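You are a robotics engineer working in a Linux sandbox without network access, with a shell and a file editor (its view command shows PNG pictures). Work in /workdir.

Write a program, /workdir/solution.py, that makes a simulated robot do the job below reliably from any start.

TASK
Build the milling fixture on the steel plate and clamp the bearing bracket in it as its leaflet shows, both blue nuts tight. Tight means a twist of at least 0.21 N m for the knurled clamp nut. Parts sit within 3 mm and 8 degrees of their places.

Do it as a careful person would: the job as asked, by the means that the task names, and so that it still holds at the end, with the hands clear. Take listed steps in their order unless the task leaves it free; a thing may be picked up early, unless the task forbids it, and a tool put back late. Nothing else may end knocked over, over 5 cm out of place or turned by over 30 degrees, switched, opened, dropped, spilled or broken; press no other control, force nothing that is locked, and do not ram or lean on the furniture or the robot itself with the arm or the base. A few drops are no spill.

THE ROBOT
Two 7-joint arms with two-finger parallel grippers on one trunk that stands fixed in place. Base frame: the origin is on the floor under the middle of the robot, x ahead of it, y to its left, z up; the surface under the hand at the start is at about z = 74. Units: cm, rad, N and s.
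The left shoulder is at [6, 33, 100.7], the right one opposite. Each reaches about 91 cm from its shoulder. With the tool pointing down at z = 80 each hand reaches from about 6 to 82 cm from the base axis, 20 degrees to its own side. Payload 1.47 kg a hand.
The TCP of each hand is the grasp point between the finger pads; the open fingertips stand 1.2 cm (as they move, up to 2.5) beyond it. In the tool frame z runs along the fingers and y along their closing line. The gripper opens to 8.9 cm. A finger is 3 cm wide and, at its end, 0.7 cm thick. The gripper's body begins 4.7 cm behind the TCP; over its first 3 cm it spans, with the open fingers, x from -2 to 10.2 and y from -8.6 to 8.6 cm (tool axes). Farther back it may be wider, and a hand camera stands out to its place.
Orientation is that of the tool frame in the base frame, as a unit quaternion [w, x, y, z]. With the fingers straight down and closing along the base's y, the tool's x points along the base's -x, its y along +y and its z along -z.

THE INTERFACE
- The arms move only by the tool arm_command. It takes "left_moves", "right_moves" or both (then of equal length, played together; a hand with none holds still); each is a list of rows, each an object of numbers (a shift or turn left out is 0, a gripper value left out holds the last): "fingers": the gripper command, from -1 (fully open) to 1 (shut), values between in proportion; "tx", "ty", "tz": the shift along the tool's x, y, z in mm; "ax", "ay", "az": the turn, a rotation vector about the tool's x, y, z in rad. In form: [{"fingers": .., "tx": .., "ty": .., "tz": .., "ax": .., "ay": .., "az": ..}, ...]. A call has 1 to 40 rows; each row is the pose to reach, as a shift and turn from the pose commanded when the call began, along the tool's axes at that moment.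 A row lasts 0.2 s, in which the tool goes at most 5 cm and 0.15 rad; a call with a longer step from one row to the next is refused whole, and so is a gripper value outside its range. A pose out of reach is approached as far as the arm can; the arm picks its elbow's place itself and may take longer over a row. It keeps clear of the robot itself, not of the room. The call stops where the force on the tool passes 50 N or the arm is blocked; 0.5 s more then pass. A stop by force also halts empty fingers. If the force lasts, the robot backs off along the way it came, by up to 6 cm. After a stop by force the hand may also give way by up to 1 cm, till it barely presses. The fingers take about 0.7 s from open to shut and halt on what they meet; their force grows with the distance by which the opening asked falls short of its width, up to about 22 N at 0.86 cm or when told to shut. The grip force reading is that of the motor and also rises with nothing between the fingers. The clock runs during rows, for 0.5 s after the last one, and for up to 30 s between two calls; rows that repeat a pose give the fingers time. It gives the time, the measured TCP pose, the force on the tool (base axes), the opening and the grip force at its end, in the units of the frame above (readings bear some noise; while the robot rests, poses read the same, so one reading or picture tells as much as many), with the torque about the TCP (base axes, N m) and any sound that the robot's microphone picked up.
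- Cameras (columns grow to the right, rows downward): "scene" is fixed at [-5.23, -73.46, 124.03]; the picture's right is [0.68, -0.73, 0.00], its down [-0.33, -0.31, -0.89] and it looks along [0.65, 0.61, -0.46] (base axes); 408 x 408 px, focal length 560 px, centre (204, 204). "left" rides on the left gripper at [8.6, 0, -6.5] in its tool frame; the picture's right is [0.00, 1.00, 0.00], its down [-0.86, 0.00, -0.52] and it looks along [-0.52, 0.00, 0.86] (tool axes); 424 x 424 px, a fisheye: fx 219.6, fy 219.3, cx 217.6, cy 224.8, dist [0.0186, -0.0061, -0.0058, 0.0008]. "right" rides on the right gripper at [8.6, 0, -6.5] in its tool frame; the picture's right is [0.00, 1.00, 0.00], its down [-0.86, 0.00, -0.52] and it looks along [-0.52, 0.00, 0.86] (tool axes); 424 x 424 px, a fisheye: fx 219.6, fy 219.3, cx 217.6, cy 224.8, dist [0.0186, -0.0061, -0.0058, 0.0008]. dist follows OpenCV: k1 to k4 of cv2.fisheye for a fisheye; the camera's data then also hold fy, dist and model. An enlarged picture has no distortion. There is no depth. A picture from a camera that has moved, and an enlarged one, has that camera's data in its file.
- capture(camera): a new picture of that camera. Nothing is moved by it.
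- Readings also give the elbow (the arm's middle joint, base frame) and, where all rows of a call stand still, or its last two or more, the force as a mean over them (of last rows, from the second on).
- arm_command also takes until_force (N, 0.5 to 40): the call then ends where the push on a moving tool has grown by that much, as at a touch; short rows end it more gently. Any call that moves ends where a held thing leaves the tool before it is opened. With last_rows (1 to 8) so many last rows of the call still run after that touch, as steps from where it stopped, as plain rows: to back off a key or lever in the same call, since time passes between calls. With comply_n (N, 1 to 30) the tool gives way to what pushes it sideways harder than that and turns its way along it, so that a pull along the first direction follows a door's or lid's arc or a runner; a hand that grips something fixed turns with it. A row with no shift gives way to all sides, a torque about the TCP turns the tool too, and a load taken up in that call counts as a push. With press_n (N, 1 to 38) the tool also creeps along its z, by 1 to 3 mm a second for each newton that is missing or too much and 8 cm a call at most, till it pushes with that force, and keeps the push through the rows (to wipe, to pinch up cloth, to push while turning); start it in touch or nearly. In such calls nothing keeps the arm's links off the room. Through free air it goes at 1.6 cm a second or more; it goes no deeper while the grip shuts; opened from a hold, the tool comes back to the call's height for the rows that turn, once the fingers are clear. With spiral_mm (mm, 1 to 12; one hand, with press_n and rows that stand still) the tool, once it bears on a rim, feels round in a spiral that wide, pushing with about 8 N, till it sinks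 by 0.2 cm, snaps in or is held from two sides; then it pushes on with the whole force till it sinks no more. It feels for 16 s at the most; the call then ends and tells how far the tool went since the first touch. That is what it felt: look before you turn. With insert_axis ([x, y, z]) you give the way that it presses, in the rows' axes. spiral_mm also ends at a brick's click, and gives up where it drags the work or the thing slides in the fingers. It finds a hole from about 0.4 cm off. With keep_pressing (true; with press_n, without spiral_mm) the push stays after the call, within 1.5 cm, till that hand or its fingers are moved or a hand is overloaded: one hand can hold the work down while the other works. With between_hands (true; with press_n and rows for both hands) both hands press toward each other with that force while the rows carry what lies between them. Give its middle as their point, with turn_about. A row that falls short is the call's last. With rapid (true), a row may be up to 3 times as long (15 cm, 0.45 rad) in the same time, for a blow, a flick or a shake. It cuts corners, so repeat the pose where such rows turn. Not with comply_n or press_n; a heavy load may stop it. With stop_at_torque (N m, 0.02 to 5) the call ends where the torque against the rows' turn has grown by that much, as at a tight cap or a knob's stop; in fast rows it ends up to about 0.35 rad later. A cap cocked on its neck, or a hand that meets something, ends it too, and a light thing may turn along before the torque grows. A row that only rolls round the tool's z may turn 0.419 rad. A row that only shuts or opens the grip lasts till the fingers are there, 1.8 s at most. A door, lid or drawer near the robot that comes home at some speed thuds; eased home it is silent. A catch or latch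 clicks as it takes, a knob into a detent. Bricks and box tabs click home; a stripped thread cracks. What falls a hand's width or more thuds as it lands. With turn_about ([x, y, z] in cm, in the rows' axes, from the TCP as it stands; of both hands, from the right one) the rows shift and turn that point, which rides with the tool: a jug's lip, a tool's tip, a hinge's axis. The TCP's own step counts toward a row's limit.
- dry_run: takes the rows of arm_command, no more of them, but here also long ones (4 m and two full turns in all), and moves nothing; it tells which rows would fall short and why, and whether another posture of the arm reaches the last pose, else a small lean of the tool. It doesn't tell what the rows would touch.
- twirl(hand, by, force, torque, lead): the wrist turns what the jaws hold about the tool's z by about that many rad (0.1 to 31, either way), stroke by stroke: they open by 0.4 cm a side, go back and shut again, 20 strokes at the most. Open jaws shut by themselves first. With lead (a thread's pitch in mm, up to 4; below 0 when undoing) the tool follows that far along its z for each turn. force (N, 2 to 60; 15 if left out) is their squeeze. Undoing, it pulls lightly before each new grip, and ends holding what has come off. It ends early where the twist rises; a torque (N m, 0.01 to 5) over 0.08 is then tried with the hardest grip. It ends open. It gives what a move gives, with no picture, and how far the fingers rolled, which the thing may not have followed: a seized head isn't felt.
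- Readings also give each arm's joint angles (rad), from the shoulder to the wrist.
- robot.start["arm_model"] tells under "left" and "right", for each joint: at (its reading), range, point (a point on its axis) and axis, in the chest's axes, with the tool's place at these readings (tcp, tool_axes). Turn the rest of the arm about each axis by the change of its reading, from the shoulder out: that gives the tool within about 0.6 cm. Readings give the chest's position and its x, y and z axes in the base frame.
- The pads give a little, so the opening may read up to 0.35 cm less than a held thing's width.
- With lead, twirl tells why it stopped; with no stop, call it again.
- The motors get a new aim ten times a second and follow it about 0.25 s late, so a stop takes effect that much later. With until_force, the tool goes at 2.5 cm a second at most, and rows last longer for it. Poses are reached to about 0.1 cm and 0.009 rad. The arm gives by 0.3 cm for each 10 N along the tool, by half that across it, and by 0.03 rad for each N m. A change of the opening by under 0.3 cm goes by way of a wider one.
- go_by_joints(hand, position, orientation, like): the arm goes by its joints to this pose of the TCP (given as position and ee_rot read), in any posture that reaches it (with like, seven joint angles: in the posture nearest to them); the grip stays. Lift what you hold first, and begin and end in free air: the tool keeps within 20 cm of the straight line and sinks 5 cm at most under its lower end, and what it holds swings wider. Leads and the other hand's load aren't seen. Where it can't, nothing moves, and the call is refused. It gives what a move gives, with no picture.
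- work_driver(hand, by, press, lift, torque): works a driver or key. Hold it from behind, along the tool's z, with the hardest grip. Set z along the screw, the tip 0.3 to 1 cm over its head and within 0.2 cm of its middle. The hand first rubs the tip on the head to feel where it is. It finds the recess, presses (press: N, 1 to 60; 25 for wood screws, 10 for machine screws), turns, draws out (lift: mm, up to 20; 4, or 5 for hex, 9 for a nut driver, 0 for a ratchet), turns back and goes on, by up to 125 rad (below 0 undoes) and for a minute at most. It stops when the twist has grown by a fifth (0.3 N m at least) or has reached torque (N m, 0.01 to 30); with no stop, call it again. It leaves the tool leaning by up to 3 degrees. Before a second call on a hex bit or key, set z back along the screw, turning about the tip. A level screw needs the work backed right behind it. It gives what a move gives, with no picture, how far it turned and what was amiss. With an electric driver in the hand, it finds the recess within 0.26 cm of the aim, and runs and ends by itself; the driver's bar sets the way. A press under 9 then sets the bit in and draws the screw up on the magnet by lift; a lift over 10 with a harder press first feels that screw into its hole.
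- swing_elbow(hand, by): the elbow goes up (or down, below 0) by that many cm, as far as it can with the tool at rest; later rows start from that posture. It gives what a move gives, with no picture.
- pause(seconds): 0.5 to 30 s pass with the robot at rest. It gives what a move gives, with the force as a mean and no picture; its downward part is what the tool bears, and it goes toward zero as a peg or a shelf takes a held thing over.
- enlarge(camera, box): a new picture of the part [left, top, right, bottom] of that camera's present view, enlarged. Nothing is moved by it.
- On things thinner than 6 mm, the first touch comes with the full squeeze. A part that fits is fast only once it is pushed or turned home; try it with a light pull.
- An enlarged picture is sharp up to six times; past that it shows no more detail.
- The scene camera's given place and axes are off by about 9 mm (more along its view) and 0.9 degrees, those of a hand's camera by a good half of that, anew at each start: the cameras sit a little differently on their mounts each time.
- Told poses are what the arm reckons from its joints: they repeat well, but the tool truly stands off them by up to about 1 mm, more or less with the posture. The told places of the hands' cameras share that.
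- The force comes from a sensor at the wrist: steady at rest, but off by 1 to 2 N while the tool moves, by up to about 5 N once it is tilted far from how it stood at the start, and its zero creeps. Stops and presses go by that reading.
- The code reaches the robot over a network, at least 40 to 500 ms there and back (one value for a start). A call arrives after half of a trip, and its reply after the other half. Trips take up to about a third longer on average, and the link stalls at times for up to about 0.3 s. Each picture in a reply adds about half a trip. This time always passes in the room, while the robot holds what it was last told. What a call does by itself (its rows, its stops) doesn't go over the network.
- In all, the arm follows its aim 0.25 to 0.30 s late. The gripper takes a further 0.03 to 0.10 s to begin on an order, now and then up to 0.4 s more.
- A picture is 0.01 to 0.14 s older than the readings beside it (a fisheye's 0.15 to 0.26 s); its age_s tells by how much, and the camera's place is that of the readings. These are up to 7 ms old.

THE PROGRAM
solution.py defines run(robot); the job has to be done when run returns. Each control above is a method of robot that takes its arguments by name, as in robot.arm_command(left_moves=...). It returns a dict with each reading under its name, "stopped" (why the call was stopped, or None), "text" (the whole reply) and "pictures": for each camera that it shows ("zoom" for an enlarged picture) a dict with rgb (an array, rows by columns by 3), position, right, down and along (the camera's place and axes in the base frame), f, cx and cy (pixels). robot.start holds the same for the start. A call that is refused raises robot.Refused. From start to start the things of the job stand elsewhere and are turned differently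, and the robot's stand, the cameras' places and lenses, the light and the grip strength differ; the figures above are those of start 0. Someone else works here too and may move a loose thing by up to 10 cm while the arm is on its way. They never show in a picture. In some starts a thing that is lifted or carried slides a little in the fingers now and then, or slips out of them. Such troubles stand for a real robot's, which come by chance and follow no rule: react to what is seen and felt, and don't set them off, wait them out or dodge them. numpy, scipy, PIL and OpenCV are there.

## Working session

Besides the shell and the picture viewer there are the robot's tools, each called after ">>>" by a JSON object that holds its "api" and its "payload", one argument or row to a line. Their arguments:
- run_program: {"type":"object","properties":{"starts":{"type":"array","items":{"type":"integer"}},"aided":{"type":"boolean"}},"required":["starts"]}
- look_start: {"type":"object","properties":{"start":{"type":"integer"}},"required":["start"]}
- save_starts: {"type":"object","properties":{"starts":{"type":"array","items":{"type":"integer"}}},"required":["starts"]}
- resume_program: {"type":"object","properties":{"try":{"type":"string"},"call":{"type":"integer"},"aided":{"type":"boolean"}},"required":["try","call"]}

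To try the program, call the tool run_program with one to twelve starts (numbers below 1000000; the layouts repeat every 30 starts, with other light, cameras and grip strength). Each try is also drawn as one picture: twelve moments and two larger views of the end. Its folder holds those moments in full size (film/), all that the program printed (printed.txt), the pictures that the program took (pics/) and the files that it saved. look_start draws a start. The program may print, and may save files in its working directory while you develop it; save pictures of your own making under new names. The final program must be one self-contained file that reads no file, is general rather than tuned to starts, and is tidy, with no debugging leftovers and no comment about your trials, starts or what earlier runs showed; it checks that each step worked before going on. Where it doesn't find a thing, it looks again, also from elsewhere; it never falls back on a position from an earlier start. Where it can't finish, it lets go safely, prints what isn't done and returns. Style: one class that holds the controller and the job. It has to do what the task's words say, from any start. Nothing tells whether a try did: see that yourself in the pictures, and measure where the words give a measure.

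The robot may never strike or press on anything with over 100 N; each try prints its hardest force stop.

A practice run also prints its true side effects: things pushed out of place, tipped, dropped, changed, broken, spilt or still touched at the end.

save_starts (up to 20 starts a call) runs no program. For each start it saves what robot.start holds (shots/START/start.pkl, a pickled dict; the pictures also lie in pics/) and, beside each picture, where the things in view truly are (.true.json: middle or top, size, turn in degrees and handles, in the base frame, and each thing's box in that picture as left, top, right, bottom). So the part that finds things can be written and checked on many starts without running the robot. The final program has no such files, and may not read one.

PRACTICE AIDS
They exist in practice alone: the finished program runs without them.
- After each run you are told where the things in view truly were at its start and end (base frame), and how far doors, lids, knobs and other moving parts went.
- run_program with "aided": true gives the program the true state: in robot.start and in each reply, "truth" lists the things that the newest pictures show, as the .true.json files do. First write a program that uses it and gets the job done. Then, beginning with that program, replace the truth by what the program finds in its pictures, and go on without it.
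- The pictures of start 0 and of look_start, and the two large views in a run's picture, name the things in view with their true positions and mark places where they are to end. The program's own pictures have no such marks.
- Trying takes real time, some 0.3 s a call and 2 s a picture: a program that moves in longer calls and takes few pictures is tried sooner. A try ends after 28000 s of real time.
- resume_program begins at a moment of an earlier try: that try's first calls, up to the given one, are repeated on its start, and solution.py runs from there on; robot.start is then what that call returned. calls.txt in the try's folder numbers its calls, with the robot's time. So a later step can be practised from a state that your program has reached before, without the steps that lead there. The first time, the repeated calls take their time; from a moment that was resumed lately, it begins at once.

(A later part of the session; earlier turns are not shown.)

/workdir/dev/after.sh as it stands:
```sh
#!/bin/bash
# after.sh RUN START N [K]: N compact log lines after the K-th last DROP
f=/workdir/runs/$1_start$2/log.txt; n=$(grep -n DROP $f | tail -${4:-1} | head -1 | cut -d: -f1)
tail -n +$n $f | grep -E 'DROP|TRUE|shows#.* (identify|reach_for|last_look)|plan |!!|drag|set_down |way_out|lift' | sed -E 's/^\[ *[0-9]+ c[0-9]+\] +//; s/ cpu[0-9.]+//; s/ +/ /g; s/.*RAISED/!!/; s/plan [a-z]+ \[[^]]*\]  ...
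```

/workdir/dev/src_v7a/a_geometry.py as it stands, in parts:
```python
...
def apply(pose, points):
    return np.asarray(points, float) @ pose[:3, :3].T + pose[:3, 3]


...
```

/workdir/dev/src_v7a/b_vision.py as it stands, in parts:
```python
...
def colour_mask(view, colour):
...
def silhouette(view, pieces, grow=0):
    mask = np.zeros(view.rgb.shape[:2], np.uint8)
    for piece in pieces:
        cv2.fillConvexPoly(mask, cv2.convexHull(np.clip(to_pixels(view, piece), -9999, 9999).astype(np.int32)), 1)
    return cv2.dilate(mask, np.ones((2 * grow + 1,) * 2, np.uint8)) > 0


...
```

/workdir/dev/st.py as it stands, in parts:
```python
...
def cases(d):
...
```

```bash
cd /workdir && cat dev/st.py && cat dev/src/x_drop.py && cat dev/src/z_debug.py | head -115 && ls runs/020_start305 | head -30
```

```text
import sys,time; sys.path.insert(0,'/workdir/dev')
from lib import *; import pickle,zlib,glob
class R: start=pickle.load(open('/workdir/shots/0/start.pkl','rb'))
B=FixtureBuilder(R); KIT=B.kit
def load(path):
    st=pickle.loads(zlib.decompress(open(path,'rb').read())); st.pop('lens'); st.pop('calls'); held=st.pop('held')
    B.__dict__.update(st); B.backdrop=B.backdrop.astype(np.float32); B.parts=[Record(**dict(p,kind=KIT[p['kind']])) for p in st['parts']]; B.held=None
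def first_state(d): return min(glob.glob(d+'/state_*.z'),key=lambda f:int(f.split('_')[-1][:-2]))
def pitches(k,t): return {h:sorted(set(int(round(np.degrees(np.arctan2(g[0,2],-g[2,2])))) for g in k.grasps.tools[np.isfinite(t[h].costs)])) for h in t}
def diag(part,goal,V=0):
    layers=B.obstacles(part); k=part.kind
    here=B.grasp_tables(part,part.pose,layers); there=B.grasp_tables(part,goal,layers,k.stroke)
    print(k.name,part.pose[:3,3],part.pose[:3,2],'here',pitches(k,here)); print('  there',pitches(k,there))
    for lying in (0,1):
        for r in B.resting_poses(part)[lying]:
            b=B.grasp_tables(part,r,layers); print('  rest',r[:3,3],r[:3,2],'%.1f %.1f'%(B.link(part,here,b).cost,B.link(part,b,there).cost), pitches(k,b) if V else '')
def show_map(name,layers=None):
    H=B.obstacles()[0] if layers is None else layers[0]
    cv2.imwrite(name,cv2.applyColorMap(cv2.flip(np.uint8(np.clip((H+2.9)*28,0,255)),0),cv2.COLORMAP_TURBO))
import json,os
def pics(d):
    out=[]
    for f in sorted(glob.glob(d+'/pics/*zoom.json')):
        j=json.load(open(f)); j['file']=f[:-5]+'.png'; out.append(j)
    return out
def rgb(j): return cv2.imread(j['file'])[...,::-1].copy()
def survey_views(d):
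    joints={int(l.split()[0]):l.split()[1] for l in open(d+'/joints.txt')}; vs=[]
    P=pics(d); k=[i for i,j in enumerate(P) if abs(j['along'][1])<0.45 and j['position'][2]>96 and i>=9][:10]
    for j in [P[i] for i in k]:
        n=int(os.path.basename(j['file']).split('_')[0]); h=joints[max(c for c in joints if c<=n)]
        v=make_view(dict(j,rgb=rgb(j)),np.eye(4),8.88,B.mount[h],B.white[h]); v.tool=v.told@invert(CAMERA); vs.append(v)
    return vs
def cases(d):
    P={(tuple(j['position']),j['f'],j['cx']):j for j in pics(d)}; C=pickle.load(open(d+'/cases.pkl','rb'))
    for c in C:
        c['k']=[k for k in KIT if k.name==c['kind']][0]
        def views(c=c):
            js=[P[tuple(v['key'][0]),v['key'][1],v['key'][2]] for v in c['views']]
            return [make_view(dict(j,rgb=rgb(j)),v['tool'],v['width'],v['mount'],v['white']) for j,v in zip(js,c['views'])]
        c['get']=views
    return C
def draw(v,sh,p):
    im=np.uint8(np.clip(v.rgb[...,::-1],0,255)).copy()
    if p is not None:
        for u in outline(v,sh,p)[1]: cv2.circle(im,(int(u[0]+.5),int(u[1]+.5)),1,(0,255,255),-1)
    return im

# stress test: let parts fall over the plate on purpose, no tightening
_rng = np.random.default_rng(); _dropped = set(); _insert = FixtureBuilder.insert; _persist = FixtureBuilder.persist
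_P = {"rest pad": .2, "locating pin": .5, "heel post": .25, "bearing bracket": .6, "clamping strap": .6, "thick washer": .9, "clamp nut": .9}
def _drop_insert(self, place):
    part = self.held; key = (part.kind.name, tuple(place[:2, 3]))
    if key not in _dropped:
        _dropped.add(key)
        if _rng.random() < _P[part.kind.name]:
            off = _rng.uniform(-1, 1, 2) * _rng.choice([.6, 2.5, 4, 4]); h = _rng.uniform(8, 11)
            self.carry(self.plate @ frame((*off, h - place[2, 3])) @ place, 0)
            L("!! DROP", short(part.kind), "uv", place[:2, 3] + off, "h %.1f" % h)
            self.set_fingers(part.width + 1.0); self.set_fingers(0)
    return _insert(self, place)
FixtureBuilder.insert = _drop_insert
FixtureBuilder.persist = lambda self, tries, *a: _persist(self, min(tries, 8), *a)
FixtureBuilder.tighten = lambda self, nut: None
_take = FixtureBuilder.take_stock
def _take2(self, views, kinds, *a, **k):
    if len(kinds) == 1:
        ts = [t for t in _truth.get("now", []) if t["name"].split()[-1] == kinds[0].name.split()[-1]]
        L("  TRUE", [(np.round(apply(invert(self.plate), t["centre"]), 1).tolist(), int(t["tilt"])) for t in ts])
    return _take(self, views, kinds, *a, **k)
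FixtureBuilder.take_stock = _take2


# ================= DEBUG (development only)
import time as _time, pickle as _pickle, traceback as _tb, functools as _ft
np.set_printoptions(precision=2, suppress=True, linewidth=220)
_log = open("log.txt", "w", buffering=1); _joints = open("joints.txt", "w", buffering=1); _STATE = None; _B = [None]; _n = [0]; _calls = [0]; _truth = {}; _events = []
def L(*a):
    b = _B[0]; print("[%4.0f c%d]" % (b.readings.get("clock", 0), _calls[0]), *a, file=_log)
def short(x):
    b = _B[0]
    if isinstance(x, Record):
        if hasattr(x, "name"): return x.name.split()[-1]
        if hasattr(x, "part"): return "%s %s cost %.1f w%.1f tool %s rest %s" % (short(x.part), x.hand, x.cost, x.width, course_of(x.tool, 0), short(x.rest) if x.rest is not None else "-")
        if hasattr(x, "kind"): return short(x.kind) + short(x.pose)
        return "rec"
    if isinstance(x, np.ndarray) and x.shape == (4, 4): return "%s T%.0f" % (x[:3, 3], np.degrees(slant(x)))
    if isinstance(x, (tuple, float)): return str(np.round(x, 2))
    if isinstance(x, list): return "[%d]" % len(x)
    return str(x)
def overlay(views, shape, pose, tag):
    ims = []
    for v in views:
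        im = np.uint8(np.clip(v.rgb[..., ::-1], 0, 255)).copy()
        for u in outline(v, shape, pose)[1]: cv2.circle(im, (int(u[0] + .5), int(u[1] + .5)), 1, (0, 255, 255), -1)
        im = cv2.resize(im, (360, 360), interpolation=cv2.INTER_AREA); cv2.putText(im, "%d %s" % (_n[0], tag), (3, 14), 0, .5, (255, 255, 255), 1); ims.append(im)
    cv2.imwrite("o%03d_%s.jpg" % (_n[0], tag.split()[0]), np.hstack(ims)); _n[0] += 1
    return _n[0] - 1
def near_truth(kind, pose):
    ts = [t for t in _truth.get("now", []) if t["name"].split()[-1] == kind.name.split()[-1]]
    if not ts: return ""
    t = min(ts, key=lambda t: np.linalg.norm(pose[:3, 3] - t["centre"])); return "err %s trueT%d" % (pose[:3, 3] - t["centre"], t["tilt"])
_where = [""]
_clarity = clarity; _cases = []; _make_view = make_view
def make_view(picture, tool, width, mount, white):
    v = _make_view(picture, tool, width, mount, white); v.raw = dict(key=(list(picture["position"]), picture["f"], picture["cx"]), tool=tool, width=width, mount=mount, white=white); return v
def clarity(views, kind, pose):
    c = _clarity(views, kind, pose); s = support(views, kind.shape, pose).mean()
    n = overlay(views, kind.shape, pose, "%s %s %.2f %.2f" % (_where[-1], short(kind), s, c))
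    L("   shows#%d" % n, _where[-1], short(kind), short(pose), "%.2f" % s, "/%.2f" % c, "LOW" if c < 0.42 else "", near_truth(kind, pose))
    _cases.append(dict(n=n, where=_where[-1], kind=kind.name, pose=pose, views=[v.raw for v in views], plate=_B[0].plate, point=_point[0], truth=_truth.get("now")))
    return c
_point = [None]; _rec = FixtureBuilder.recognise
def _rec2(self, views, kind, point): _point[0] = point; return _rec(self, views, kind, point)
FixtureBuilder.recognise = _rec2
class Spy:
    def __init__(s, r): s.r = r; s.start = r.start; s.Refused = r.Refused
    def __getattr__(s, name):
        def f(**k):
            r = getattr(s.r, name)(**k); _calls[0] += 1; h = _B[0].hand
            if "truth" in r and name in ("enlarge", "capture"): _truth["now"] = r["truth"]
            if h + "_joint angles" in r: print(_calls[0], h, _where[-1], np.array(r[h + "_position"]), np.array(r[h + "_joint angles"]), np.array(r[h + "_elbow"]), file=_joints)
            opts = {a: b for a, b in k.items() if "moves" not in a}
            if name == "dry_run":
                if any("short" in key for key in r): L("   dry:", r["text"][:400].replace("\n", " "), "J", np.array(_B[0].reading("joint angles")))
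            elif name != "enlarge" and (opts or r.get("stopped")):
                L("    ", name, opts, "->", np.array(r[h + "_position"]), "F", np.array(r[h + "_force"]), "M", np.array(r[h + "_ft_torque"]), "w", r[h + "_gripper_width"], "g", r[h + "_grasp_force"], "|", str(r.get("stopped"))[:70])
            odd = {a: b for a, b in r.items() if not a.startswith(("left_", "right_", "chest", "left joints", "right joints", "stopped")) and a not in ("text", "pictures", "clock", "truth")}
            if odd and name not in ("dry_run", "enlarge"): L("   ODD", str(odd)[:260])
            return r
        return f
def _wrap(name):
    f = getattr(FixtureBuilder, name)
    def g(self, *a, **k):
        t = _time.process_time(); _where.append(name)
        try: r = f(self, *a, **k)
        except RuntimeError as e:
            if not hasattr(e, "told"): e.told = 1; L("!!", name, *map(short, a), "RAISED", e); _events.append("%.0f:%s" % (self.readings["clock"], e))
            raise
        finally: _where.pop()
        extra = ""
        if name == "plate_as_seen": extra = "shift %s rot %s" % ((r - self.plate)[:3, 3], 100 * Rotation.from_matrix(r[:3, :3] @ self.plate[:3, :3].T).as_rotvec())
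        if name in ("check_hold", "pick") and self.held: extra = "grip %s axis %s w %.2f" % (self.held.grip[:3, 3], self.held.grip[:3, 2], self.reading("gripper_width"))
        if name == "carry": extra = "course %s" % self.commanded[self.hand]
        if name == "aim": extra = "course %s" % course_of(r, 0)
        if name == "stroke_limits": extra = "nut %s" % a[0].pose[:3, 3]
        if name == "calibrate_camera": extra = "%s %s" % (self.plate[:3, 3], self.mount[self.hand][:3, 3])
        if name == "load": L("    load", r, "w", self.reading("gripper_width"), "h %.2f" % self.commanded[self.hand][3]); return r
        if name == "advance" and not r: return r
        if name == "pick": extra += " F %s" % np.array(self.reading("force"))
        L(name, *map(short, a), "=>", short(r) if r is not None else "", extra, "cpu%.1f" % (_time.process_time() - t))
        if name in ("advance", "prepare", "tighten"): _save(self)
        return r
    setattr(FixtureBuilder, name, g)
def _save(b):
    st = {k: v for k, v in b.__dict__.items() if k not in ("robot", "kit", "parts", "readings", "held", "bench", "floor", "prepare")}
    st["parts"] = [dict(p.__dict__, kind=b.kit.index(p.kind) if 0 else [k.name for k in b.kit].index(p.kind.name)) for p in b.parts]
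    st["held"] = next((i for i, p in enumerate(b.parts) if p is b.held), None); st["calls"] = _calls[0]; st["readings"] = {k: v for k, v in b.readings.items() if k not in ("pictures", "text", "truth")}
    st["backdrop"] = st["backdrop"].astype(np.float16); st["lens"] = {h: dict(p, rgb=p["rgb"][:, :1]) for h, p in b.robot.start["pictures"].items()}
    import zlib; open("state_%d.z" % _calls[0], "wb").write(zlib.compress(_pickle.dumps(st))); L("saved state", _calls[0])
def _load(robot):
    import zlib, base64
    st = _pickle.loads(zlib.decompress(base64.b64decode(_STATE))); spy = Spy(robot)
    spy.start = dict(st.pop("readings"), **robot.start); spy.start["pictures"] = st.pop("lens"); _calls[0] = st.pop("calls")
    spy.start.setdefault("arm_model", {h: {"axis": [[0, 0, 1]] * 7} for h in SHOULDERS})
    b = FixtureBuilder(spy); held = st.pop("held"); b.__dict__.update(st); b.backdrop = b.backdrop.astype(np.float32)
    b.parts = [Record(**dict(p, kind=b.kit[p["kind"]])) for p in st["parts"]]; b.held = None if held is None else b.parts[held]
    b.prepare = lambda: None
    return b
_main = lambda b: b.build()
for _name in ("find_plate calibrate_camera identify search plan reach_for pick check_hold carry aim set_down plate_as_seen insert feel_in shows_in_place advance prepare "
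              "way_out lift tighten start_thread load final_stroke drag stroke_limits unwind".split()):
    if hasattr(FixtureBuilder, _name): _wrap(_name)
_print = print
def run(robot):
    global print
    b = _load(robot) if _STATE else FixtureBuilder(Spy(robot)); _B[0] = b
    print = lambda *a, **k: _print(*a, **k) if k or not str(a[0]).startswith("Trying") else None
    try: _main(b)
    except Exception: _print(_tb.format_exc()[-300:]); L(_tb.format_exc())
    _pickle.dump(_cases, open("cases.pkl", "wb"))
    _print("placed", sum(p.placed for p in b.parts), "cpu %.0f" % _time.process_time(), "events", len(_events))
calls.txt
cases.pkl
film
film.png
joints.txt
log.txt
o000_identify.jpg
o001_identify.jpg
o002_identify.jpg
o003_identify.jpg
o004_identify.jpg
o005_identify.jpg
o006_identify.jpg
o007_identify.jpg
o008_identify.jpg
o009_identify.jpg
o010_identify.jpg
o011_identify.jpg
o012_identify.jpg
o013_identify.jpg
o014_reach_for.jpg
o015_check_hold.jpg
o016_check_hold.jpg
o017_check_hold.jpg
o018_check_hold.jpg
o019_shows_in_place.jpg
o020_reach_for.jpg
o021_check_hold.jpg
o022_check_hold.jpg
o023_check_hold.jpg
```

```bash
cd /workdir && for s in 301 311 302; do echo "== $s"; dev/after.sh 020 $s 45; done
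```

```text
== 301
!! DROP washer uv [ 6.92 -0.15] h 9.7
!! the thick washer slipped out of the fingers
TRUE [([11.5, -9.9, -0.9], 90), ([-7.5, -0.0, 3.9], 0)]
shows#156 identify washer [ 60.02 -31.61 76. ] T26 0.29 /0.35 LOW err [ 2.92 -12.01 0.1 ] trueT90
shows#157 identify washer [ 60.63 -26.02 76.38] T29 0.27 /0.34 LOW err [ 3.53 -6.42 0.48] trueT90
shows#158 identify washer [83.02 -9.44 75.09] T89 0.51 /0.51 err [16.02 -8.84 -5.61] trueT0
shows#159 identify washer [83.01 -9.47 75.09] T89 0.54 /0.55 err [16.01 -8.87 -5.61] trueT0
plan => 
!! no thick washer was found that a hand can take
TRUE [([11.5, -9.9, -0.9], 90), ([-7.5, -0.0, 3.9], 0)]
shows#160 identify washer [ 60.62 -31.51 76.26] T27 0.28 /0.34 LOW err [ 3.52 -11.91 0.36] trueT90
shows#161 identify washer [ 60.68 -26. 76.38] T27 0.28 /0.34 LOW err [ 3.58 -6.4 0.48] trueT90
shows#162 identify washer [ 68.82 -18.3 77.91] T67 0.51 /0.51 err [11.72 1.3 2.01] trueT90
shows#163 identify washer [ 69.53 -20.03 77.69] T63 0.38 /0.41 LOW err [12.43 -0.43 1.79] trueT90
shows#164 identify washer [71.56 21.93 77.36] T90 0.20 /0.23 LOW err [ 4.56 22.53 -3.34] trueT0
shows#165 identify washer [ 57.21 -19.66 75.88] T91 0.56 /0.63 err [ 0.11 -0.06 -0.02] trueT90
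plan => washer[ 57.21 -19.66 75.88] T91 right cost 31.9 w2.1 tool [ 57.19 -19.66 77.58 -0.2 0.01 0. ] rest [52.05 -0.04 75.88] T90 
shows#166 reach_for washer [ 57.17 -19.61 75.89] T90 0.68 /0.71 err [ 0.07 -0.01 -0.01] trueT90
way_out washer[ 57.17 -19.61 75.89] T90 => [0. 0. 0.] T0 
lift washer[ 57.17 -19.61 75.89] T90 [ 57.16 -19.61 80.68] T180 => True 
shows#171 identify washer [52.09 -0.09 75.88] T90 0.70 /0.76 err [ 0.09 -0.09 -0.02] trueT90
set_down [52.05 -0.04 75.88] T90 => 
plan => washer[52.09 -0.09 75.88] T90 right cost 31.9 w2.1 tool [52.09 -0.09 77.58 0.76 0. -0. ] rest [52.05 -0.04 75.88] T90 
shows#172 reach_for washer [52.06 -0.08 75.9 ] T90 0.70 /0.73 err [ 0.06 -0.08 -0. ] trueT90
way_out washer[52.06 -0.08 75.9 ] T90 => [0. 0. 0.] T0 
lift washer[52.06 -0.08 75.9 ] T90 [52.06 -0.08 80.68] T180 => True 
shows#177 identify washer [52.13 -0.01 75.88] T90 0.69 /0.75 err [ 0.03 -0.01 -0.02] trueT90
set_down [52.05 -0.04 75.88] T90 => 
plan => washer[52.13 -0.01 75.88] T90 right cost 31.9 w2.1 tool [52.13 -0.01 77.58 0.78 -0. 0. ] rest [52.05 -0.04 75.88] T90 
shows#178 reach_for washer [52.07 -0.04 75.9 ] T90 0.70 /0.73 err [-0.03 -0.04 -0. ] trueT90
way_out washer[52.07 -0.04 75.9 ] T90 => [0. 0. 0.] T0 
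lift washer[52.07 -0.04 75.9 ] T90 [52.07 -0.05 80.67] T180 => True 
shows#183 identify washer [52.11 -0.08 75.88] T90 0.68 /0.75 err [ 0.01 -0.08 -0.02] trueT90
set_down [52.05 -0.04 75.88] T90 => 
plan => washer[52.11 -0.08 75.88] T90 right cost 31.9 w2.1 tool [52.11 -0.08 77.58 0.78 0. -0. ] rest [52.05 -0.04 75.88] T90 
shows#184 reach_for washer [52.05 -0.07 75.9 ] T90 0.70 /0.73 err [-0.05 -0.07 -0. ] trueT90
way_out washer[52.05 -0.07 75.9 ] T90 => [0. 0. 0.] T0 
lift washer[52.05 -0.07 75.9 ] T90 [52.04 -0.07 80.68] T180 => True 
shows#189 identify washer [52.08 -0.05 75.88] T90 0.68 /0.75 err [ 0.08 -0.05 -0.02] trueT90
set_down [52.05 -0.04 75.88] T90 => 
plan => washer[52.08 -0.05 75.88] T90 right cost 31.9 w2.1 tool [52.08 -0.05 77.58 0.79 0. -0. ] rest [52.05 -0.04 75.88] T90 
shows#190 reach_for washer [52.05 -0.03 75.9 ] T90 0.70 /0.73 err [ 0.05 -0.03 -0. ] trueT90
way_out washer[52.05 -0.03 75.9 ] T90 => [0. 0. 0.] T0 
lift washer[52.05 -0.03 75.9 ] T90 [52.04 -0.04 80.68] T180 => True 
shows#195 identify washer [52.06 -0.05 75.88] T90 0.69 /0.76 err [ 0.06 -0.05 -0.02] trueT90
== 311
!! DROP pin uv [-1.21 -2.29] h 9.9
!! the locating pin slipped out of the fingers
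TRUE [([-2.1, 1.4, 0.8], 90), ([1.2, 1.8, 0.9], 0)]
shows#65 identify pin [56.27 11.35 77.23] T93 0.18 /0.20 LOW err [-12.13 17.25 -0.37] trueT90
shows#66 identify pin [56.25 11.47 77.22] T94 0.19 /0.21 LOW err [-12.15 17.37 -0.38] trueT90
shows#67 identify pin [68.51 -5.9 77.53] T91 0.73 /0.73 err [ 0.11 0. -0.07] trueT90
plan => 
drag pin[68.51 -5.9 77.53] T91 => 
!! no locating pin was found that a hand can take
TRUE [([-2.1, -0.9, 0.7], 90), ([1.2, 1.8, 0.9], 0)]
shows#68 identify pin [57.56 10.07 77.16] T74 0.19 /0.19 LOW err [-8.54 15.97 -0.34] trueT90
shows#69 identify pin [84.84 -3.72 75.01] T74 0.20 /0.24 LOW err [16.04 5.48 -2.69] trueT0
shows#70 identify pin [65.91 -6.03 77.6 ] T90 0.66 /0.66 err [-0.19 -0.13 0.1 ] trueT90
plan => 
drag pin[65.91 -6.03 77.6 ] T90 => 
!! no locating pin was found that a hand can take
TRUE [([-1.5, -1.3, 0.7], 90), ([1.2, 1.8, 0.9], 0)]
shows#71 identify pin [65.1 -6.14 77.55] T89 0.56 /0.56 err [-0.6 0.36 0.05] trueT90
shows#72 identify pin [65.74 -6.47 77.6 ] T91 0.74 /0.74 err [0.04 0.03 0.1 ] trueT90
plan => 
drag pin[65.74 -6.47 77.6 ] T91 => 
!! no locating pin was found that a hand can take
TRUE [([-1.2, -4.2, 0.7], 90), ([1.2, 1.8, 0.9], 0)]
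shows#73 identify pin [62.88 -6.76 77.53] T91 0.74 /0.74 err [0.08 0.04 0.03] trueT90
plan => pin[62.88 -6.76 77.53] T91 right cost 6.1 w1.5 tool [62.12 -6.23 79.69 2.54 0.01 0. ] rest [ 54.03 -20.02 75.54] T90 
shows#74 reach_for pin [62.82 -6.74 77.55] T90 0.62 /0.62 err [0.02 0.06 0.05] trueT90
way_out pin[62.82 -6.74 77.55] T90 => [0. 0. 0.] T0 
lift pin[62.82 -6.74 77.55] T90 [62.05 -6.21 82.2 ] T180 => True 
shows#79 identify pin [ 54.04 -19.97 75.54] T92 0.52 /0.64 err [0.04 0.03 0.04] trueT90
set_down [ 54.03 -20.02 75.54] T90 => 
== 302
!! DROP washer uv [7.7 0.15] h 8.9
!! the thick washer slipped out of the fingers
TRUE [([10.0, 0.6, 3.9], 0), ([-7.4, -0.0, 3.9], 0)]
shows#113 identify washer [ 55.69 -26.42 76.34] T26 0.28 /0.34 LOW err [ -7.01 -13.42 -4.36] trueT0
shows#114 identify washer [ 55.03 -21.05 76. ] T24 0.29 /0.35 LOW err [-7.67 -8.05 -4.7 ] trueT0
shows#115 identify washer [ 79.08 -18. 75.08] T90 0.39 /0.39 LOW err [16.38 -5. -5.62] trueT0
shows#116 identify washer [ 79.07 -18.12 75.09] T89 0.39 /0.39 LOW err [16.37 -5.12 -5.61] trueT0
plan => 
!! no thick washer was found that a hand can take
TRUE [([10.0, 0.6, 3.9], 0), ([-7.4, -0.0, 3.9], 0)]
shows#117 identify washer [ 55.7 -26.42 76.39] T29 0.27 /0.33 LOW err [ -7. -13.42 -4.31] trueT0
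shows#118 identify washer [ 55.02 -21.03 76.01] T24 0.30 /0.36 LOW err [-7.68 -8.03 -4.69] trueT0
shows#119 identify washer [ 89.47 -37.82 76.42] T53 0.22 /0.22 LOW err [ 26.77 -24.82 -4.28] trueT0
shows#120 identify washer [ 80.44 -35.23 75.47] T86 0.24 /0.24 LOW err [ 17.74 -22.23 -5.23] trueT0
shows#121 identify washer [86.18 4.36 75.09] T88 0.23 /0.25 LOW err [24.18 -0.04 -5.61] trueT0
shows#122 identify washer [66.49 26.95 77.42] T87 0.26 /0.31 LOW err [ 4.49 22.55 -3.28] trueT0
shows#123 identify washer [84.97 1.21 75.1 ] T94 0.45 /0.50 err [22.97 -3.19 -5.6 ] trueT0
shows#124 identify washer [86.51 -0.38 75.12] T80 0.61 /0.61 err [24.51 -4.78 -5.58] trueT0
plan => 
!! no thick washer was found that a hand can take
TRUE [([10.0, 0.6, 3.9], 0), ([-7.4, -0.0, 3.9], 0)]
shows#125 identify washer [ 55.14 -26.55 76.08] T28 0.28 /0.33 LOW err [ -7.56 -13.55 -4.62] trueT0
shows#126 identify washer [ 55.63 -20.96 76.24] T28 0.27 /0.33 LOW err [-7.07 -7.96 -4.46] trueT0
shows#127 identify washer [ 89.56 -37.92 76.48] T56 0.19 /0.19 LOW err [ 26.86 -24.92 -4.22] trueT0
shows#128 identify washer [ 80.35 -35.18 75.1 ] T94 0.22 /0.22 LOW err [ 17.65 -22.18 -5.6 ] trueT0
shows#129 identify washer [86.19 4.33 75.09] T92 0.25 /0.27 LOW err [24.19 -0.07 -5.61] trueT0
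shows#130 identify washer [66.51 26.89 77.52] T92 0.27 /0.31 LOW err [ 4.51 22.49 -3.18] trueT0
shows#131 identify washer [84.98 1.28 75.1 ] T94 0.46 /0.50 err [22.98 -3.12 -5.6 ] trueT0
shows#132 identify washer [86.62 -0.31 75.12] T80 0.60 /0.60 err [24.62 -4.71 -5.58] trueT0
plan => 
drag washer[86.62 -0.31 75.12] T80 => 
!! no thick washer was found that a hand can take
TRUE [([10.0, 0.6, 3.9], 0), ([-7.4, -0.0, 3.9], 0)]
shows#133 identify washer [82.32 -8.13 75.1 ] T92 0.26 /0.27 LOW err [19.62 4.87 -5.6 ] trueT0
shows#134 identify washer [84.7 -0.42 75.07] T56 0.22 /0.23 LOW err [22.7 -4.82 -5.63] trueT0
shows#135 identify washer [68.5 7.98 78.11] T81 0.43 /0.47 err [ 6.5 3.58 -2.59] trueT0
plan => washer[68.5 7.98 78.11] T81 left cost 3.3 w2.1 tool [66.7 8. 79.72 -0.01 0.36 -0. ] rest - 
!! the arm cannot take the thick washer that way
plan => washer[68.5 7.98 78.11] T81 left cost 3.4 w2.1 tool [66.7 8. 79.72 -0.01 0.36 -0. ] rest - 
shows#136 reach_for washer [68.67 8.49 78.11] T81 0.56 /0.63 err [ 6.67 4.09 -2.59] trueT0
!! the fingers missed the thick washer
TRUE [([10.0, 0.6, 3.9], 0), ([-7.4, -0.0, 3.9], 0)]
shows#137 identify washer [ 55.61 -26.39 76.24] T27 0.28 /0.34 LOW err [ -7.09 -13.39 -4.46] trueT0
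shows#138 identify washer [ 55.27 -21.01 76.05] T24 0.31 /0.37 LOW err [-7.43 -8.01 -4.65] trueT0
shows#139 identify washer [ 89.59 -37.72 76.43] T57 0.21 /0.21 LOW err [ 26.89 -24.72 -4.27] trueT0
```

```bash
cd /workdir && for s in 305 310 308 303 307 309; do echo "== $s"; dev/after.sh 020 $s 14; ls runs/020_start$s/state_* | sed 's/.*state_//' | sort -n | tail -2 | tr '\n' ' '; echo; done
```

```text
== 305
!! DROP strap uv [9.17 0.71] h 10.3
!! the clamping strap slipped out of the fingers
TRUE [([-7.7, -0.0, 3.0], 0), ([10.7, 6.5, 0.6], 180)]
shows#74 identify strap [73.57 -8.52 77.35] T180 0.67 /0.70 err [ 0.07 0.08 -0.05] trueT180
plan => 
!! no clamping strap was found that a hand can take
TRUE [([-7.7, -0.0, 3.0], 0), ([10.7, 6.5, 0.6], 180)]
shows#75 identify strap [69.84 -4.31 78.32] T85 0.22 /0.22 LOW err [-3.66 4.29 0.92] trueT180
shows#76 identify strap [ 75.22 -10.5 77.41] T0 0.44 /0.46 err [ 1.72 -1.9 0.01] trueT180
shows#77 identify strap [73.58 -8.51 77.34] T180 0.71 /0.76 err [ 0.08 0.09 -0.06] trueT180
plan => 
drag strap[73.58 -8.51 77.34] T180 => 
!! no clamping strap was found that a hand can take
TRUE [([-7.7, -0.1, 3.0], 0), ([10.4, 6.2, 0.6], 180)]
350.z 371.z 
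== 310
!! DROP strap uv [7.36 0.27] h 10.1
!! the clamping strap slipped out of the fingers
TRUE [([9.1, 5.1, 0.6], 180), ([-7.9, -0.0, 3.0], 0)]
shows#96 identify strap [ 77.02 -22.27 77.31] T180 0.69 /0.69 err [ 0.02 -0.07 -0.09] trueT180
plan => 
!! no clamping strap was found that a hand can take
TRUE [([9.1, 5.1, 0.6], 180), ([-7.9, -0.0, 3.0], 0)]
shows#97 identify strap [ 74.17 -15. 77.87] T86 0.37 /0.37 LOW err [-2.83 7.2 0.47] trueT180
shows#98 identify strap [ 74.19 -14.13 77.91] T88 0.46 /0.46 err [-2.81 8.07 0.51] trueT180
shows#99 identify strap [ 78.29 -24.66 78.15] T92 0.26 /0.30 LOW err [ 1.29 -2.46 0.75] trueT180
shows#100 identify strap [ 77.03 -22.27 77.34] T180 0.68 /0.68 err [ 0.03 -0.07 -0.06] trueT180
plan => 
drag strap[ 77.03 -22.27 77.34] T180 => 
!! no clamping strap was found that a hand can take
431.z 452.z 
== 308
!! DROP strap uv [-8.15 0.08] h 9.3
!! the clamping strap slipped out of the fingers
TRUE [([33.2, 0.9, -1.4], 0), ([-13.7, 3.5, 0.8], 101)]
shows#88 identify strap [70.65 15.69 78.06] T92 0.27 /0.27 LOW err [ 0.15 -0.11 0.46] trueT101
shows#89 identify strap [72.65 9.97 77.36] T167 0.37 /0.41 LOW err [ 2.15 -5.83 -0.24] trueT101
shows#90 identify strap [73.3 8.17 77.82] T82 0.48 /0.50 err [ 2.8 -7.63 0.22] trueT101
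plan => strap[ 68.04 -31.01 75.41] T0 right cost 1.9 w2.4 tool [ 67.85 -30.87 77.81 -0.64 0.35 -0. ] rest - 
shows#91 reach_for strap [ 68. -31.03 75.4 ] T0 0.66 /0.78 err [ 0. 0.07 -0. ] trueT0
way_out strap[ 68. -31.03 75.4 ] T0 => [0. 0. 0.] T0 
lift strap[ 68. -31.03 75.4 ] T0 [ 67.81 -30.88 80.3 ] T160 => True 
plan => strap[73.3 8.17 77.82] T82 left cost 13.0 w7.9 tool [73.09 8.18 78.82 0.01 0.21 -0.01] rest [54.03 0.07 76. ] T90 
shows#97 reach_for strap [73.21 7.67 77.82] T82 0.21 /0.21 LOW err [ 6.11 -2.13 -1.98] trueT0
!! the clamping strap is not as it was
TRUE [([-7.7, 0.1, 3.0], 0), ([-13.7, 3.3, 0.8], 100)]
440.z 496.z 
== 303
!! DROP strap uv [ 7.27 -0.11] h 8.1
!! the clamping strap slipped out of the fingers
TRUE [([-7.7, 0.2, 3.0], 0), ([7.7, -2.5, 2.6], 81)]
shows#101 identify strap [58.5 -0.18 78.04] T85 0.35 /0.35 LOW err [-0.9 0.42 -1.36] trueT81
shows#102 identify strap [58.53 2.23 78.14] T86 0.27 /0.27 LOW err [-0.87 2.83 -1.26] trueT81
shows#103 identify strap [59.65 -3.33 78.03] T96 0.38 /0.38 LOW err [ 0.25 -2.73 -1.37] trueT81
shows#104 identify strap [59.66 -0.68 77.93] T93 0.36 /0.36 LOW err [ 0.26 -0.08 -1.47] trueT81
shows#105 identify strap [60.48 5.21 77.84] T18 0.46 /0.46 err [ 1.08 5.81 -1.56] trueT81
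shows#106 identify strap [60.16 6.19 78.22] T94 0.41 /0.41 LOW err [ 0.76 6.79 -1.18] trueT81
shows#107 identify strap [59.39 0.13 78.08] T85 0.28 /0.28 LOW err [-0.01 0.73 -1.32] trueT81
shows#108 identify strap [59.39 -0.46 78.51] T89 0.31 /0.31 LOW err [-0.01 0.14 -0.89] trueT81
shows#109 identify strap [59.56 -0.45 78.13] T88 0.32 /0.32 LOW err [ 0.16 0.15 -1.27] trueT81
TRUE [([-7.7, 0.2, 3.0], 0), ([7.7, -2.5, 2.6], 81)]
shows#110 identify strap [59.39 -0.32 78.31] T81 0.39 /0.39 LOW err [-0.01 0.28 -1.09] trueT81
501.z 525.z 
== 307
!! DROP strap uv [-7.11 -1.92] h 10.1
!! the clamping strap slipped out of the fingers
TRUE [([16.8, -21.1, -1.7], 13), ([-7.0, -2.0, 3.0], 0)]
shows#84 identify strap [65.51 -1.64 78.11] T85 0.35 /0.35 LOW err [ 0.51 -0.54 -1.69] trueT0
shows#85 identify strap [64.99 5.05 78.06] T98 0.43 /0.43 err [-0.01 6.15 -1.74] trueT0
shows#86 identify strap [65.09 5.16 78.03] T92 0.45 /0.45 err [ 0.09 6.26 -1.77] trueT0
shows#87 identify strap [66.99 4.99 78.02] T102 0.43 /0.43 err [ 1.99 6.09 -1.78] trueT0
shows#88 identify strap [65.39 5.14 78.02] T87 0.44 /0.44 err [ 0.39 6.24 -1.78] trueT0
plan => strap[ 45.86 -25.05 75. ] T14 right cost 1.1 w2.4 tool [ 45.3 -25.04 77.28 1.25 0.07 -0.23] rest - 
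shows#89 reach_for strap [ 45.87 -25.12 75.01] T14 0.48 /0.60 err [-0.03 -0.22 -0.09] trueT13
way_out strap[ 45.87 -25.12 75.01] T14 => [0. 0. 0.] T0 
lift strap[ 45.87 -25.12 75.01] T14 [ 44.67 -24.86 80.27] T166 => True 
!! the clamping strap did not go home
shows#106 identify strap [54. -0.05 75.39] T0 0.72 /0.84 err [-0. -0.15 -0.01] trueT0
368.z 522.z 
== 309
!! DROP bracket uv [2.95 2.56] h 9.8
!! the bearing bracket slipped out of the fingers
TRUE [([3.9, 11.9, -1.0], 126)]
shows#91 identify bracket [ 78.93 -16.48 75.84] T126 0.79 /0.90 err [0.03 0.22 0.04] trueT126
plan => 
!! no bearing bracket was found that a hand can take
TRUE [([3.9, 11.9, -1.0], 126)]
shows#92 identify bracket [ 79.26 -23.16 75.87] T127 0.41 /0.41 LOW err [ 0.36 -6.46 0.07] trueT126
shows#93 identify bracket [ 78.91 -16.44 75.85] T126 0.77 /0.89 err [0.01 0.26 0.05] trueT126
plan => 
drag bracket[ 78.91 -16.44 75.85] T126 => 
!! no bearing bracket was found that a hand can take
TRUE [([3.6, 11.7, -1.0], 126)]
shows#94 identify bracket [ 78.68 -12.87 75.82] T127 0.43 /0.43 err [-0.12 3.53 0.02] trueT126
443.z 469.z 
```

```bash
cd /workdir && cat dev/tiles.py && python3 dev/tiles.py 020:307:84 020:307:86 020:303:101 020:303:110 020:308:88 020:308:90
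```

```text
import sys,cv2,glob,numpy as np
# tiles.py RUN:START:N ... -> /tmp/m.png
tiles=[]
for a in sys.argv[1:]:
    r,s,n=a.split(':'); im=cv2.imread(glob.glob(f'/workdir/runs/{int(r):03d}_start{s}/o{int(n):03d}_*.jpg')[0])
    tiles+=[im[:,k:k+360] for k in range(0,im.shape[1],360)]
while len(tiles)%4: tiles.append(np.zeros_like(tiles[0]))
cv2.imwrite('/tmp/m.png',np.vstack([np.hstack(tiles[i:i+4]) for i in range(0,len(tiles),4)]))
```

View /tmp/m.png

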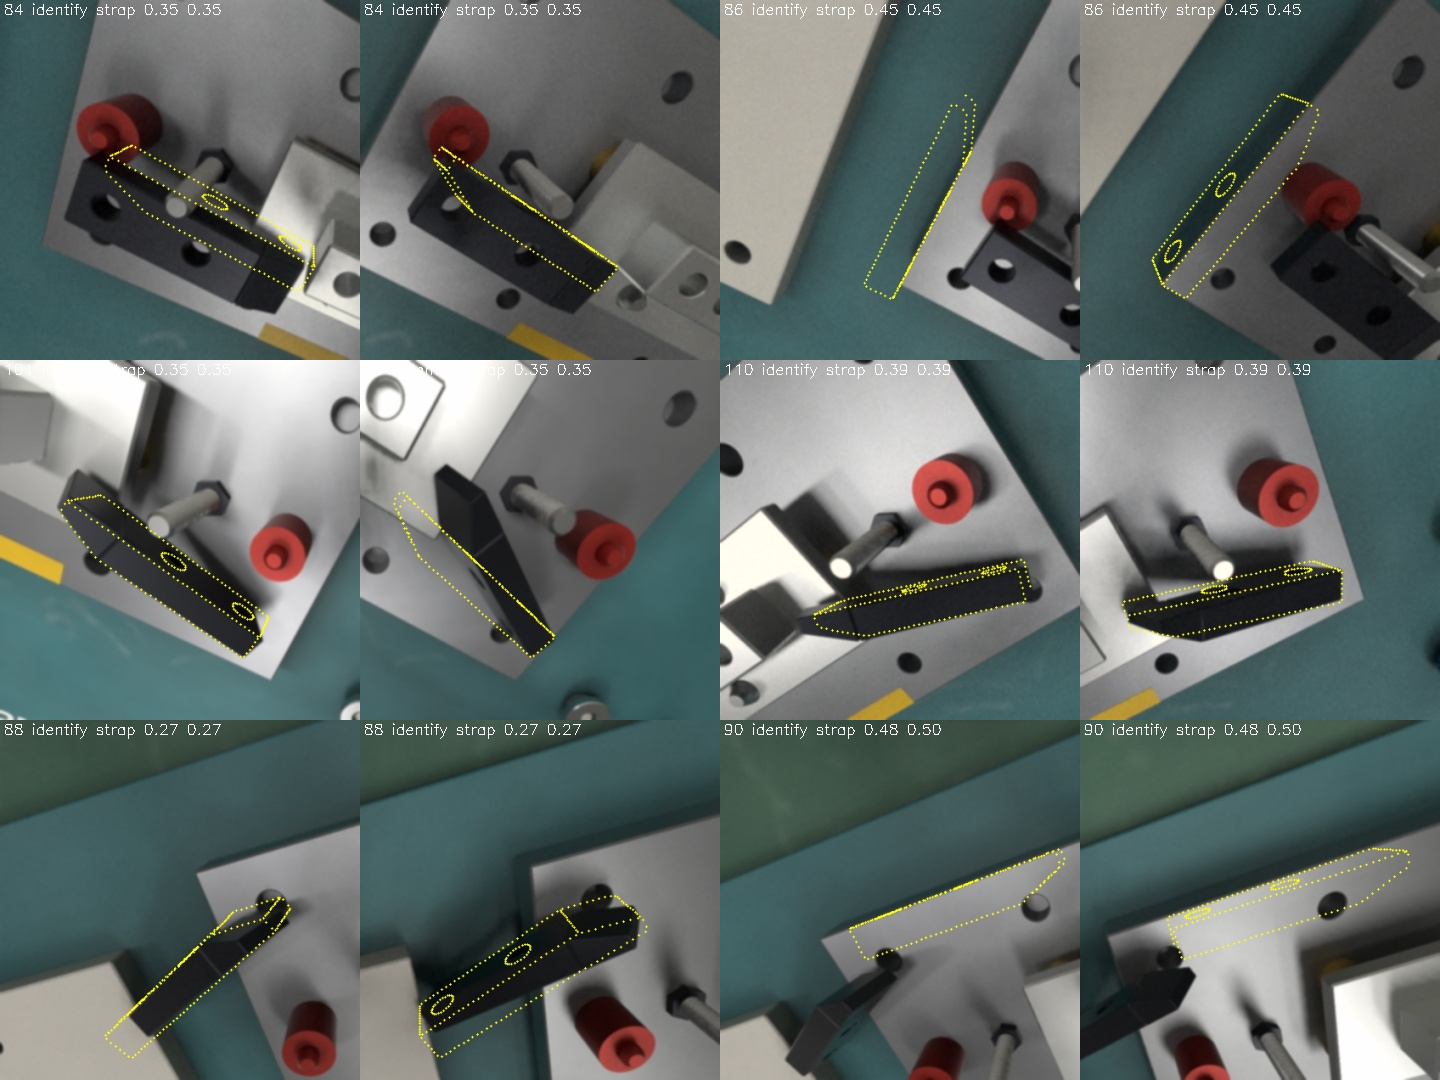

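```bash
cd /workdir && cat dev/lib.py; grep -h "^\[.*\] identify" runs/020_start30[0-5]/log.txt | awk '{for(i=1;i<=NF;i++) if($i=="identify") k=$(i+1); c=substr($NF,4); s[k]+=c; n[k]++} END{for(k in s) print k, n[k], s[k]/n[k]}'; ls -d runs/*/cases.pkl | sed 's/_start.*//' | uniq -c
cat > dev/t_black.py <<'EOF'
from st import *
import glob
out=[]
for d in sorted(glob.glob('/workdir/runs/01[467]_start*')+glob.glob('/workdir/runs/020_start*')):
    if not os.path.exists(d+'/cases.pkl'): continue
    try: C=cases(d)
    except Exception as e: print(d,'ERR',e); continue
    row=[]
    for c in C:
        if c['kind']!='clamping strap' or not c['truth']: continue
        ts=[t for t in c['truth'] if 'strap' in t['name']]
        if not ts: continue
        e=min(np.linalg.norm(c['pose'][:3,3]-t['centre']) for t in ts)
        if e>0.45: continue
        try: vs=c['get']()
        except KeyError: continue
        pieces=[apply(c['pose'],p) for p in c['k'].shape.pieces]
        sh=np.concatenate([colour_mask(v,'black')[silhouette(v,pieces)] for v in vs]+[[0]]).mean()
        out.append((sh,c['where'],d[-12:],c['n']))
out.sort()
print(len(out))
for w in ('identify','reach_for','check_hold','shows_in_place'):
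    o=[x for x in out if x[1]==w]; print(w,len(o),np.percentile([x[0] for x in o],[0,2,5,10,25,50]).round(2),[(round(x[0],2),x[2],x[3]) for x in o[:4]])
EOF
cd dev && time python3 t_black.py
```

```text
import glob
exec(''.join(open(f).read() for f in sorted(glob.glob('/workdir/dev/src/[abc]_*.py'))))
np.set_printoptions(precision=2,suppress=True,linewidth=200)
washer 58 2.48793
pad 29 3.12759
nut 13 2.52308
strap 63 13.2683
pin 56 3.675
bracket 10 8.28
post 13 3.49231
      4 runs/012
     12 runs/013
     12 runs/014
      1 runs/015
     12 runs/016
     12 runs/017
     12 runs/020
689
identify 167 [0.38 0.46 0.51 0.53 0.59 0.68] [(np.float64(0.38), '016_start177', 7), (np.float64(0.39), '014_start147', 7), (np.float64(0.46), '020_start306', 117), (np.float64(0.46), '020_start303', 99)]
reach_for 129 [0.12 0.17 0.19 0.25 0.42 0.66] [(np.float64(0.12), '017_start194', 82), (np.float64(0.14), '016_start156', 92), (np.float64(0.15), '014_start135', 56), (np.float64(0.18), '020_start302', 78)]
check_hold 311 [0.25 0.27 0.35 0.5  0.66 0.76] [(np.float64(0.25), '020_start301', 137), (np.float64(0.25), '020_start301', 139), (np.float64(0.25), '020_start301', 136), (np.float64(0.26), '020_start300', 95)]
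shows_in_place 82 [0.41 0.44 0.51 0.52 0.56 0.63] [(np.float64(0.41), '020_start306', 111), (np.float64(0.43), '014_start141', 63), (np.float64(0.44), '016_start163', 85), (np.float64(0.51), '014_start135', 63)]
real	0m41.689s
user	0m35.814s
sys	0m0.743s
```

```bash
cd /workdir && python3 dev/tiles.py 020:302:115 020:302:124 020:301:158 020:301:162 020:302:135 020:302:123; dev/after.sh 020 304 30
```

```text
!! DROP pin uv [2.82 0.34] h 9.0
!! the locating pin slipped out of the fingers
TRUE [([-26.5, -18.9, 0.1], 0), ([-1.5, 18.1, -2.0], 90)]
shows#34 identify pin [56.35 11.32 77.06] T89 0.15 /0.18 LOW err [ 8.35 -7.28 0.16] trueT0
shows#35 identify pin [85.4 -6.02 74.75] T91 0.40 /0.49 err [ 0.2 0.18 -0.05] trueT90
shows#36 identify pin [ 83.74 -25.98 74.87] T104 0.24 /0.24 LOW err [ -1.46 -19.78 0.07] trueT90
plan => pin[48.04 18.48 77.04] T0 right cost 0.6 w1.0 tool [48.04 18.48 79.93 0.79 -0. -0. ] rest - 
shows#37 reach_for pin [48.12 18.82 77.04] T0 0.69 /0.75 err [0.12 0.22 0.14] trueT0
way_out pin[48.12 18.82 77.04] T0 => [0. 0. 0.] T0 
lift pin[48.12 18.82 77.04] T0 [48.12 18.83 82.87] T180 => True 
plan => 
!! no locating pin was found that a hand can take
TRUE [([1.4, 1.7, 0.9], 0), ([-1.5, 18.1, -2.0], 90)]
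shows#47 identify pin [56.36 21.28 77.13] T96 0.19 /0.23 LOW err [-12.44 30.48 -0.57] trueT0
shows#48 identify pin [56.41 22.21 77.51] T87 0.15 /0.19 LOW err [-12.39 31.41 -0.19] trueT0
shows#49 identify pin [70.71 22.56 76.94] T79 0.24 /0.24 LOW err [ 1.91 31.76 -0.76] trueT0
shows#50 identify pin [ 73.58 -18.44 77.38] T92 0.20 /0.25 LOW err [ 4.78 -9.24 -0.32] trueT0
shows#51 identify pin [73.34 3.74 77.67] T103 0.22 /0.25 LOW err [ 4.54 12.94 -0.03] trueT0
shows#52 identify pin [90.82 -3.66 77.98] T70 0.17 /0.18 LOW err [5.62 2.54 3.18] trueT90
shows#53 identify pin [56.42 11.32 77.17] T93 0.16 /0.19 LOW err [-12.38 20.52 -0.53] trueT0
shows#54 identify pin [85.42 -6.01 74.75] T90 0.40 /0.48 err [ 0.22 0.19 -0.05] trueT90
plan => 
!! no locating pin was found that a hand can take
TRUE [([1.4, 1.7, 0.9], 0), ([-1.5, 18.1, -2.0], 90)]
shows#55 identify pin [56.33 21.37 77.06] T94 0.19 /0.23 LOW err [-12.47 30.57 -0.64] trueT0
shows#56 identify pin [71.21 21.39 77.11] T91 0.22 /0.22 LOW err [ 2.41 30.59 -0.59] trueT0
shows#57 identify pin [ 73.55 -18.45 77.29] T93 0.20 /0.25 LOW err [ 4.75 -9.25 -0.41] trueT0
shows#58 identify pin [73.25 3.68 77.81] T105 0.22 /0.24 LOW err [ 4.45 12.88 0.11] trueT0
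shows#59 identify pin [56.4 22.22 77.37] T89 0.15 /0.19 LOW err [-12.4 31.42 -0.33] trueT0
shows#60 identify pin [90.89 -3.89 74.8 ] T88 0.19 /0.19 LOW err [ 5.69 2.31 -0. ] trueT90
```

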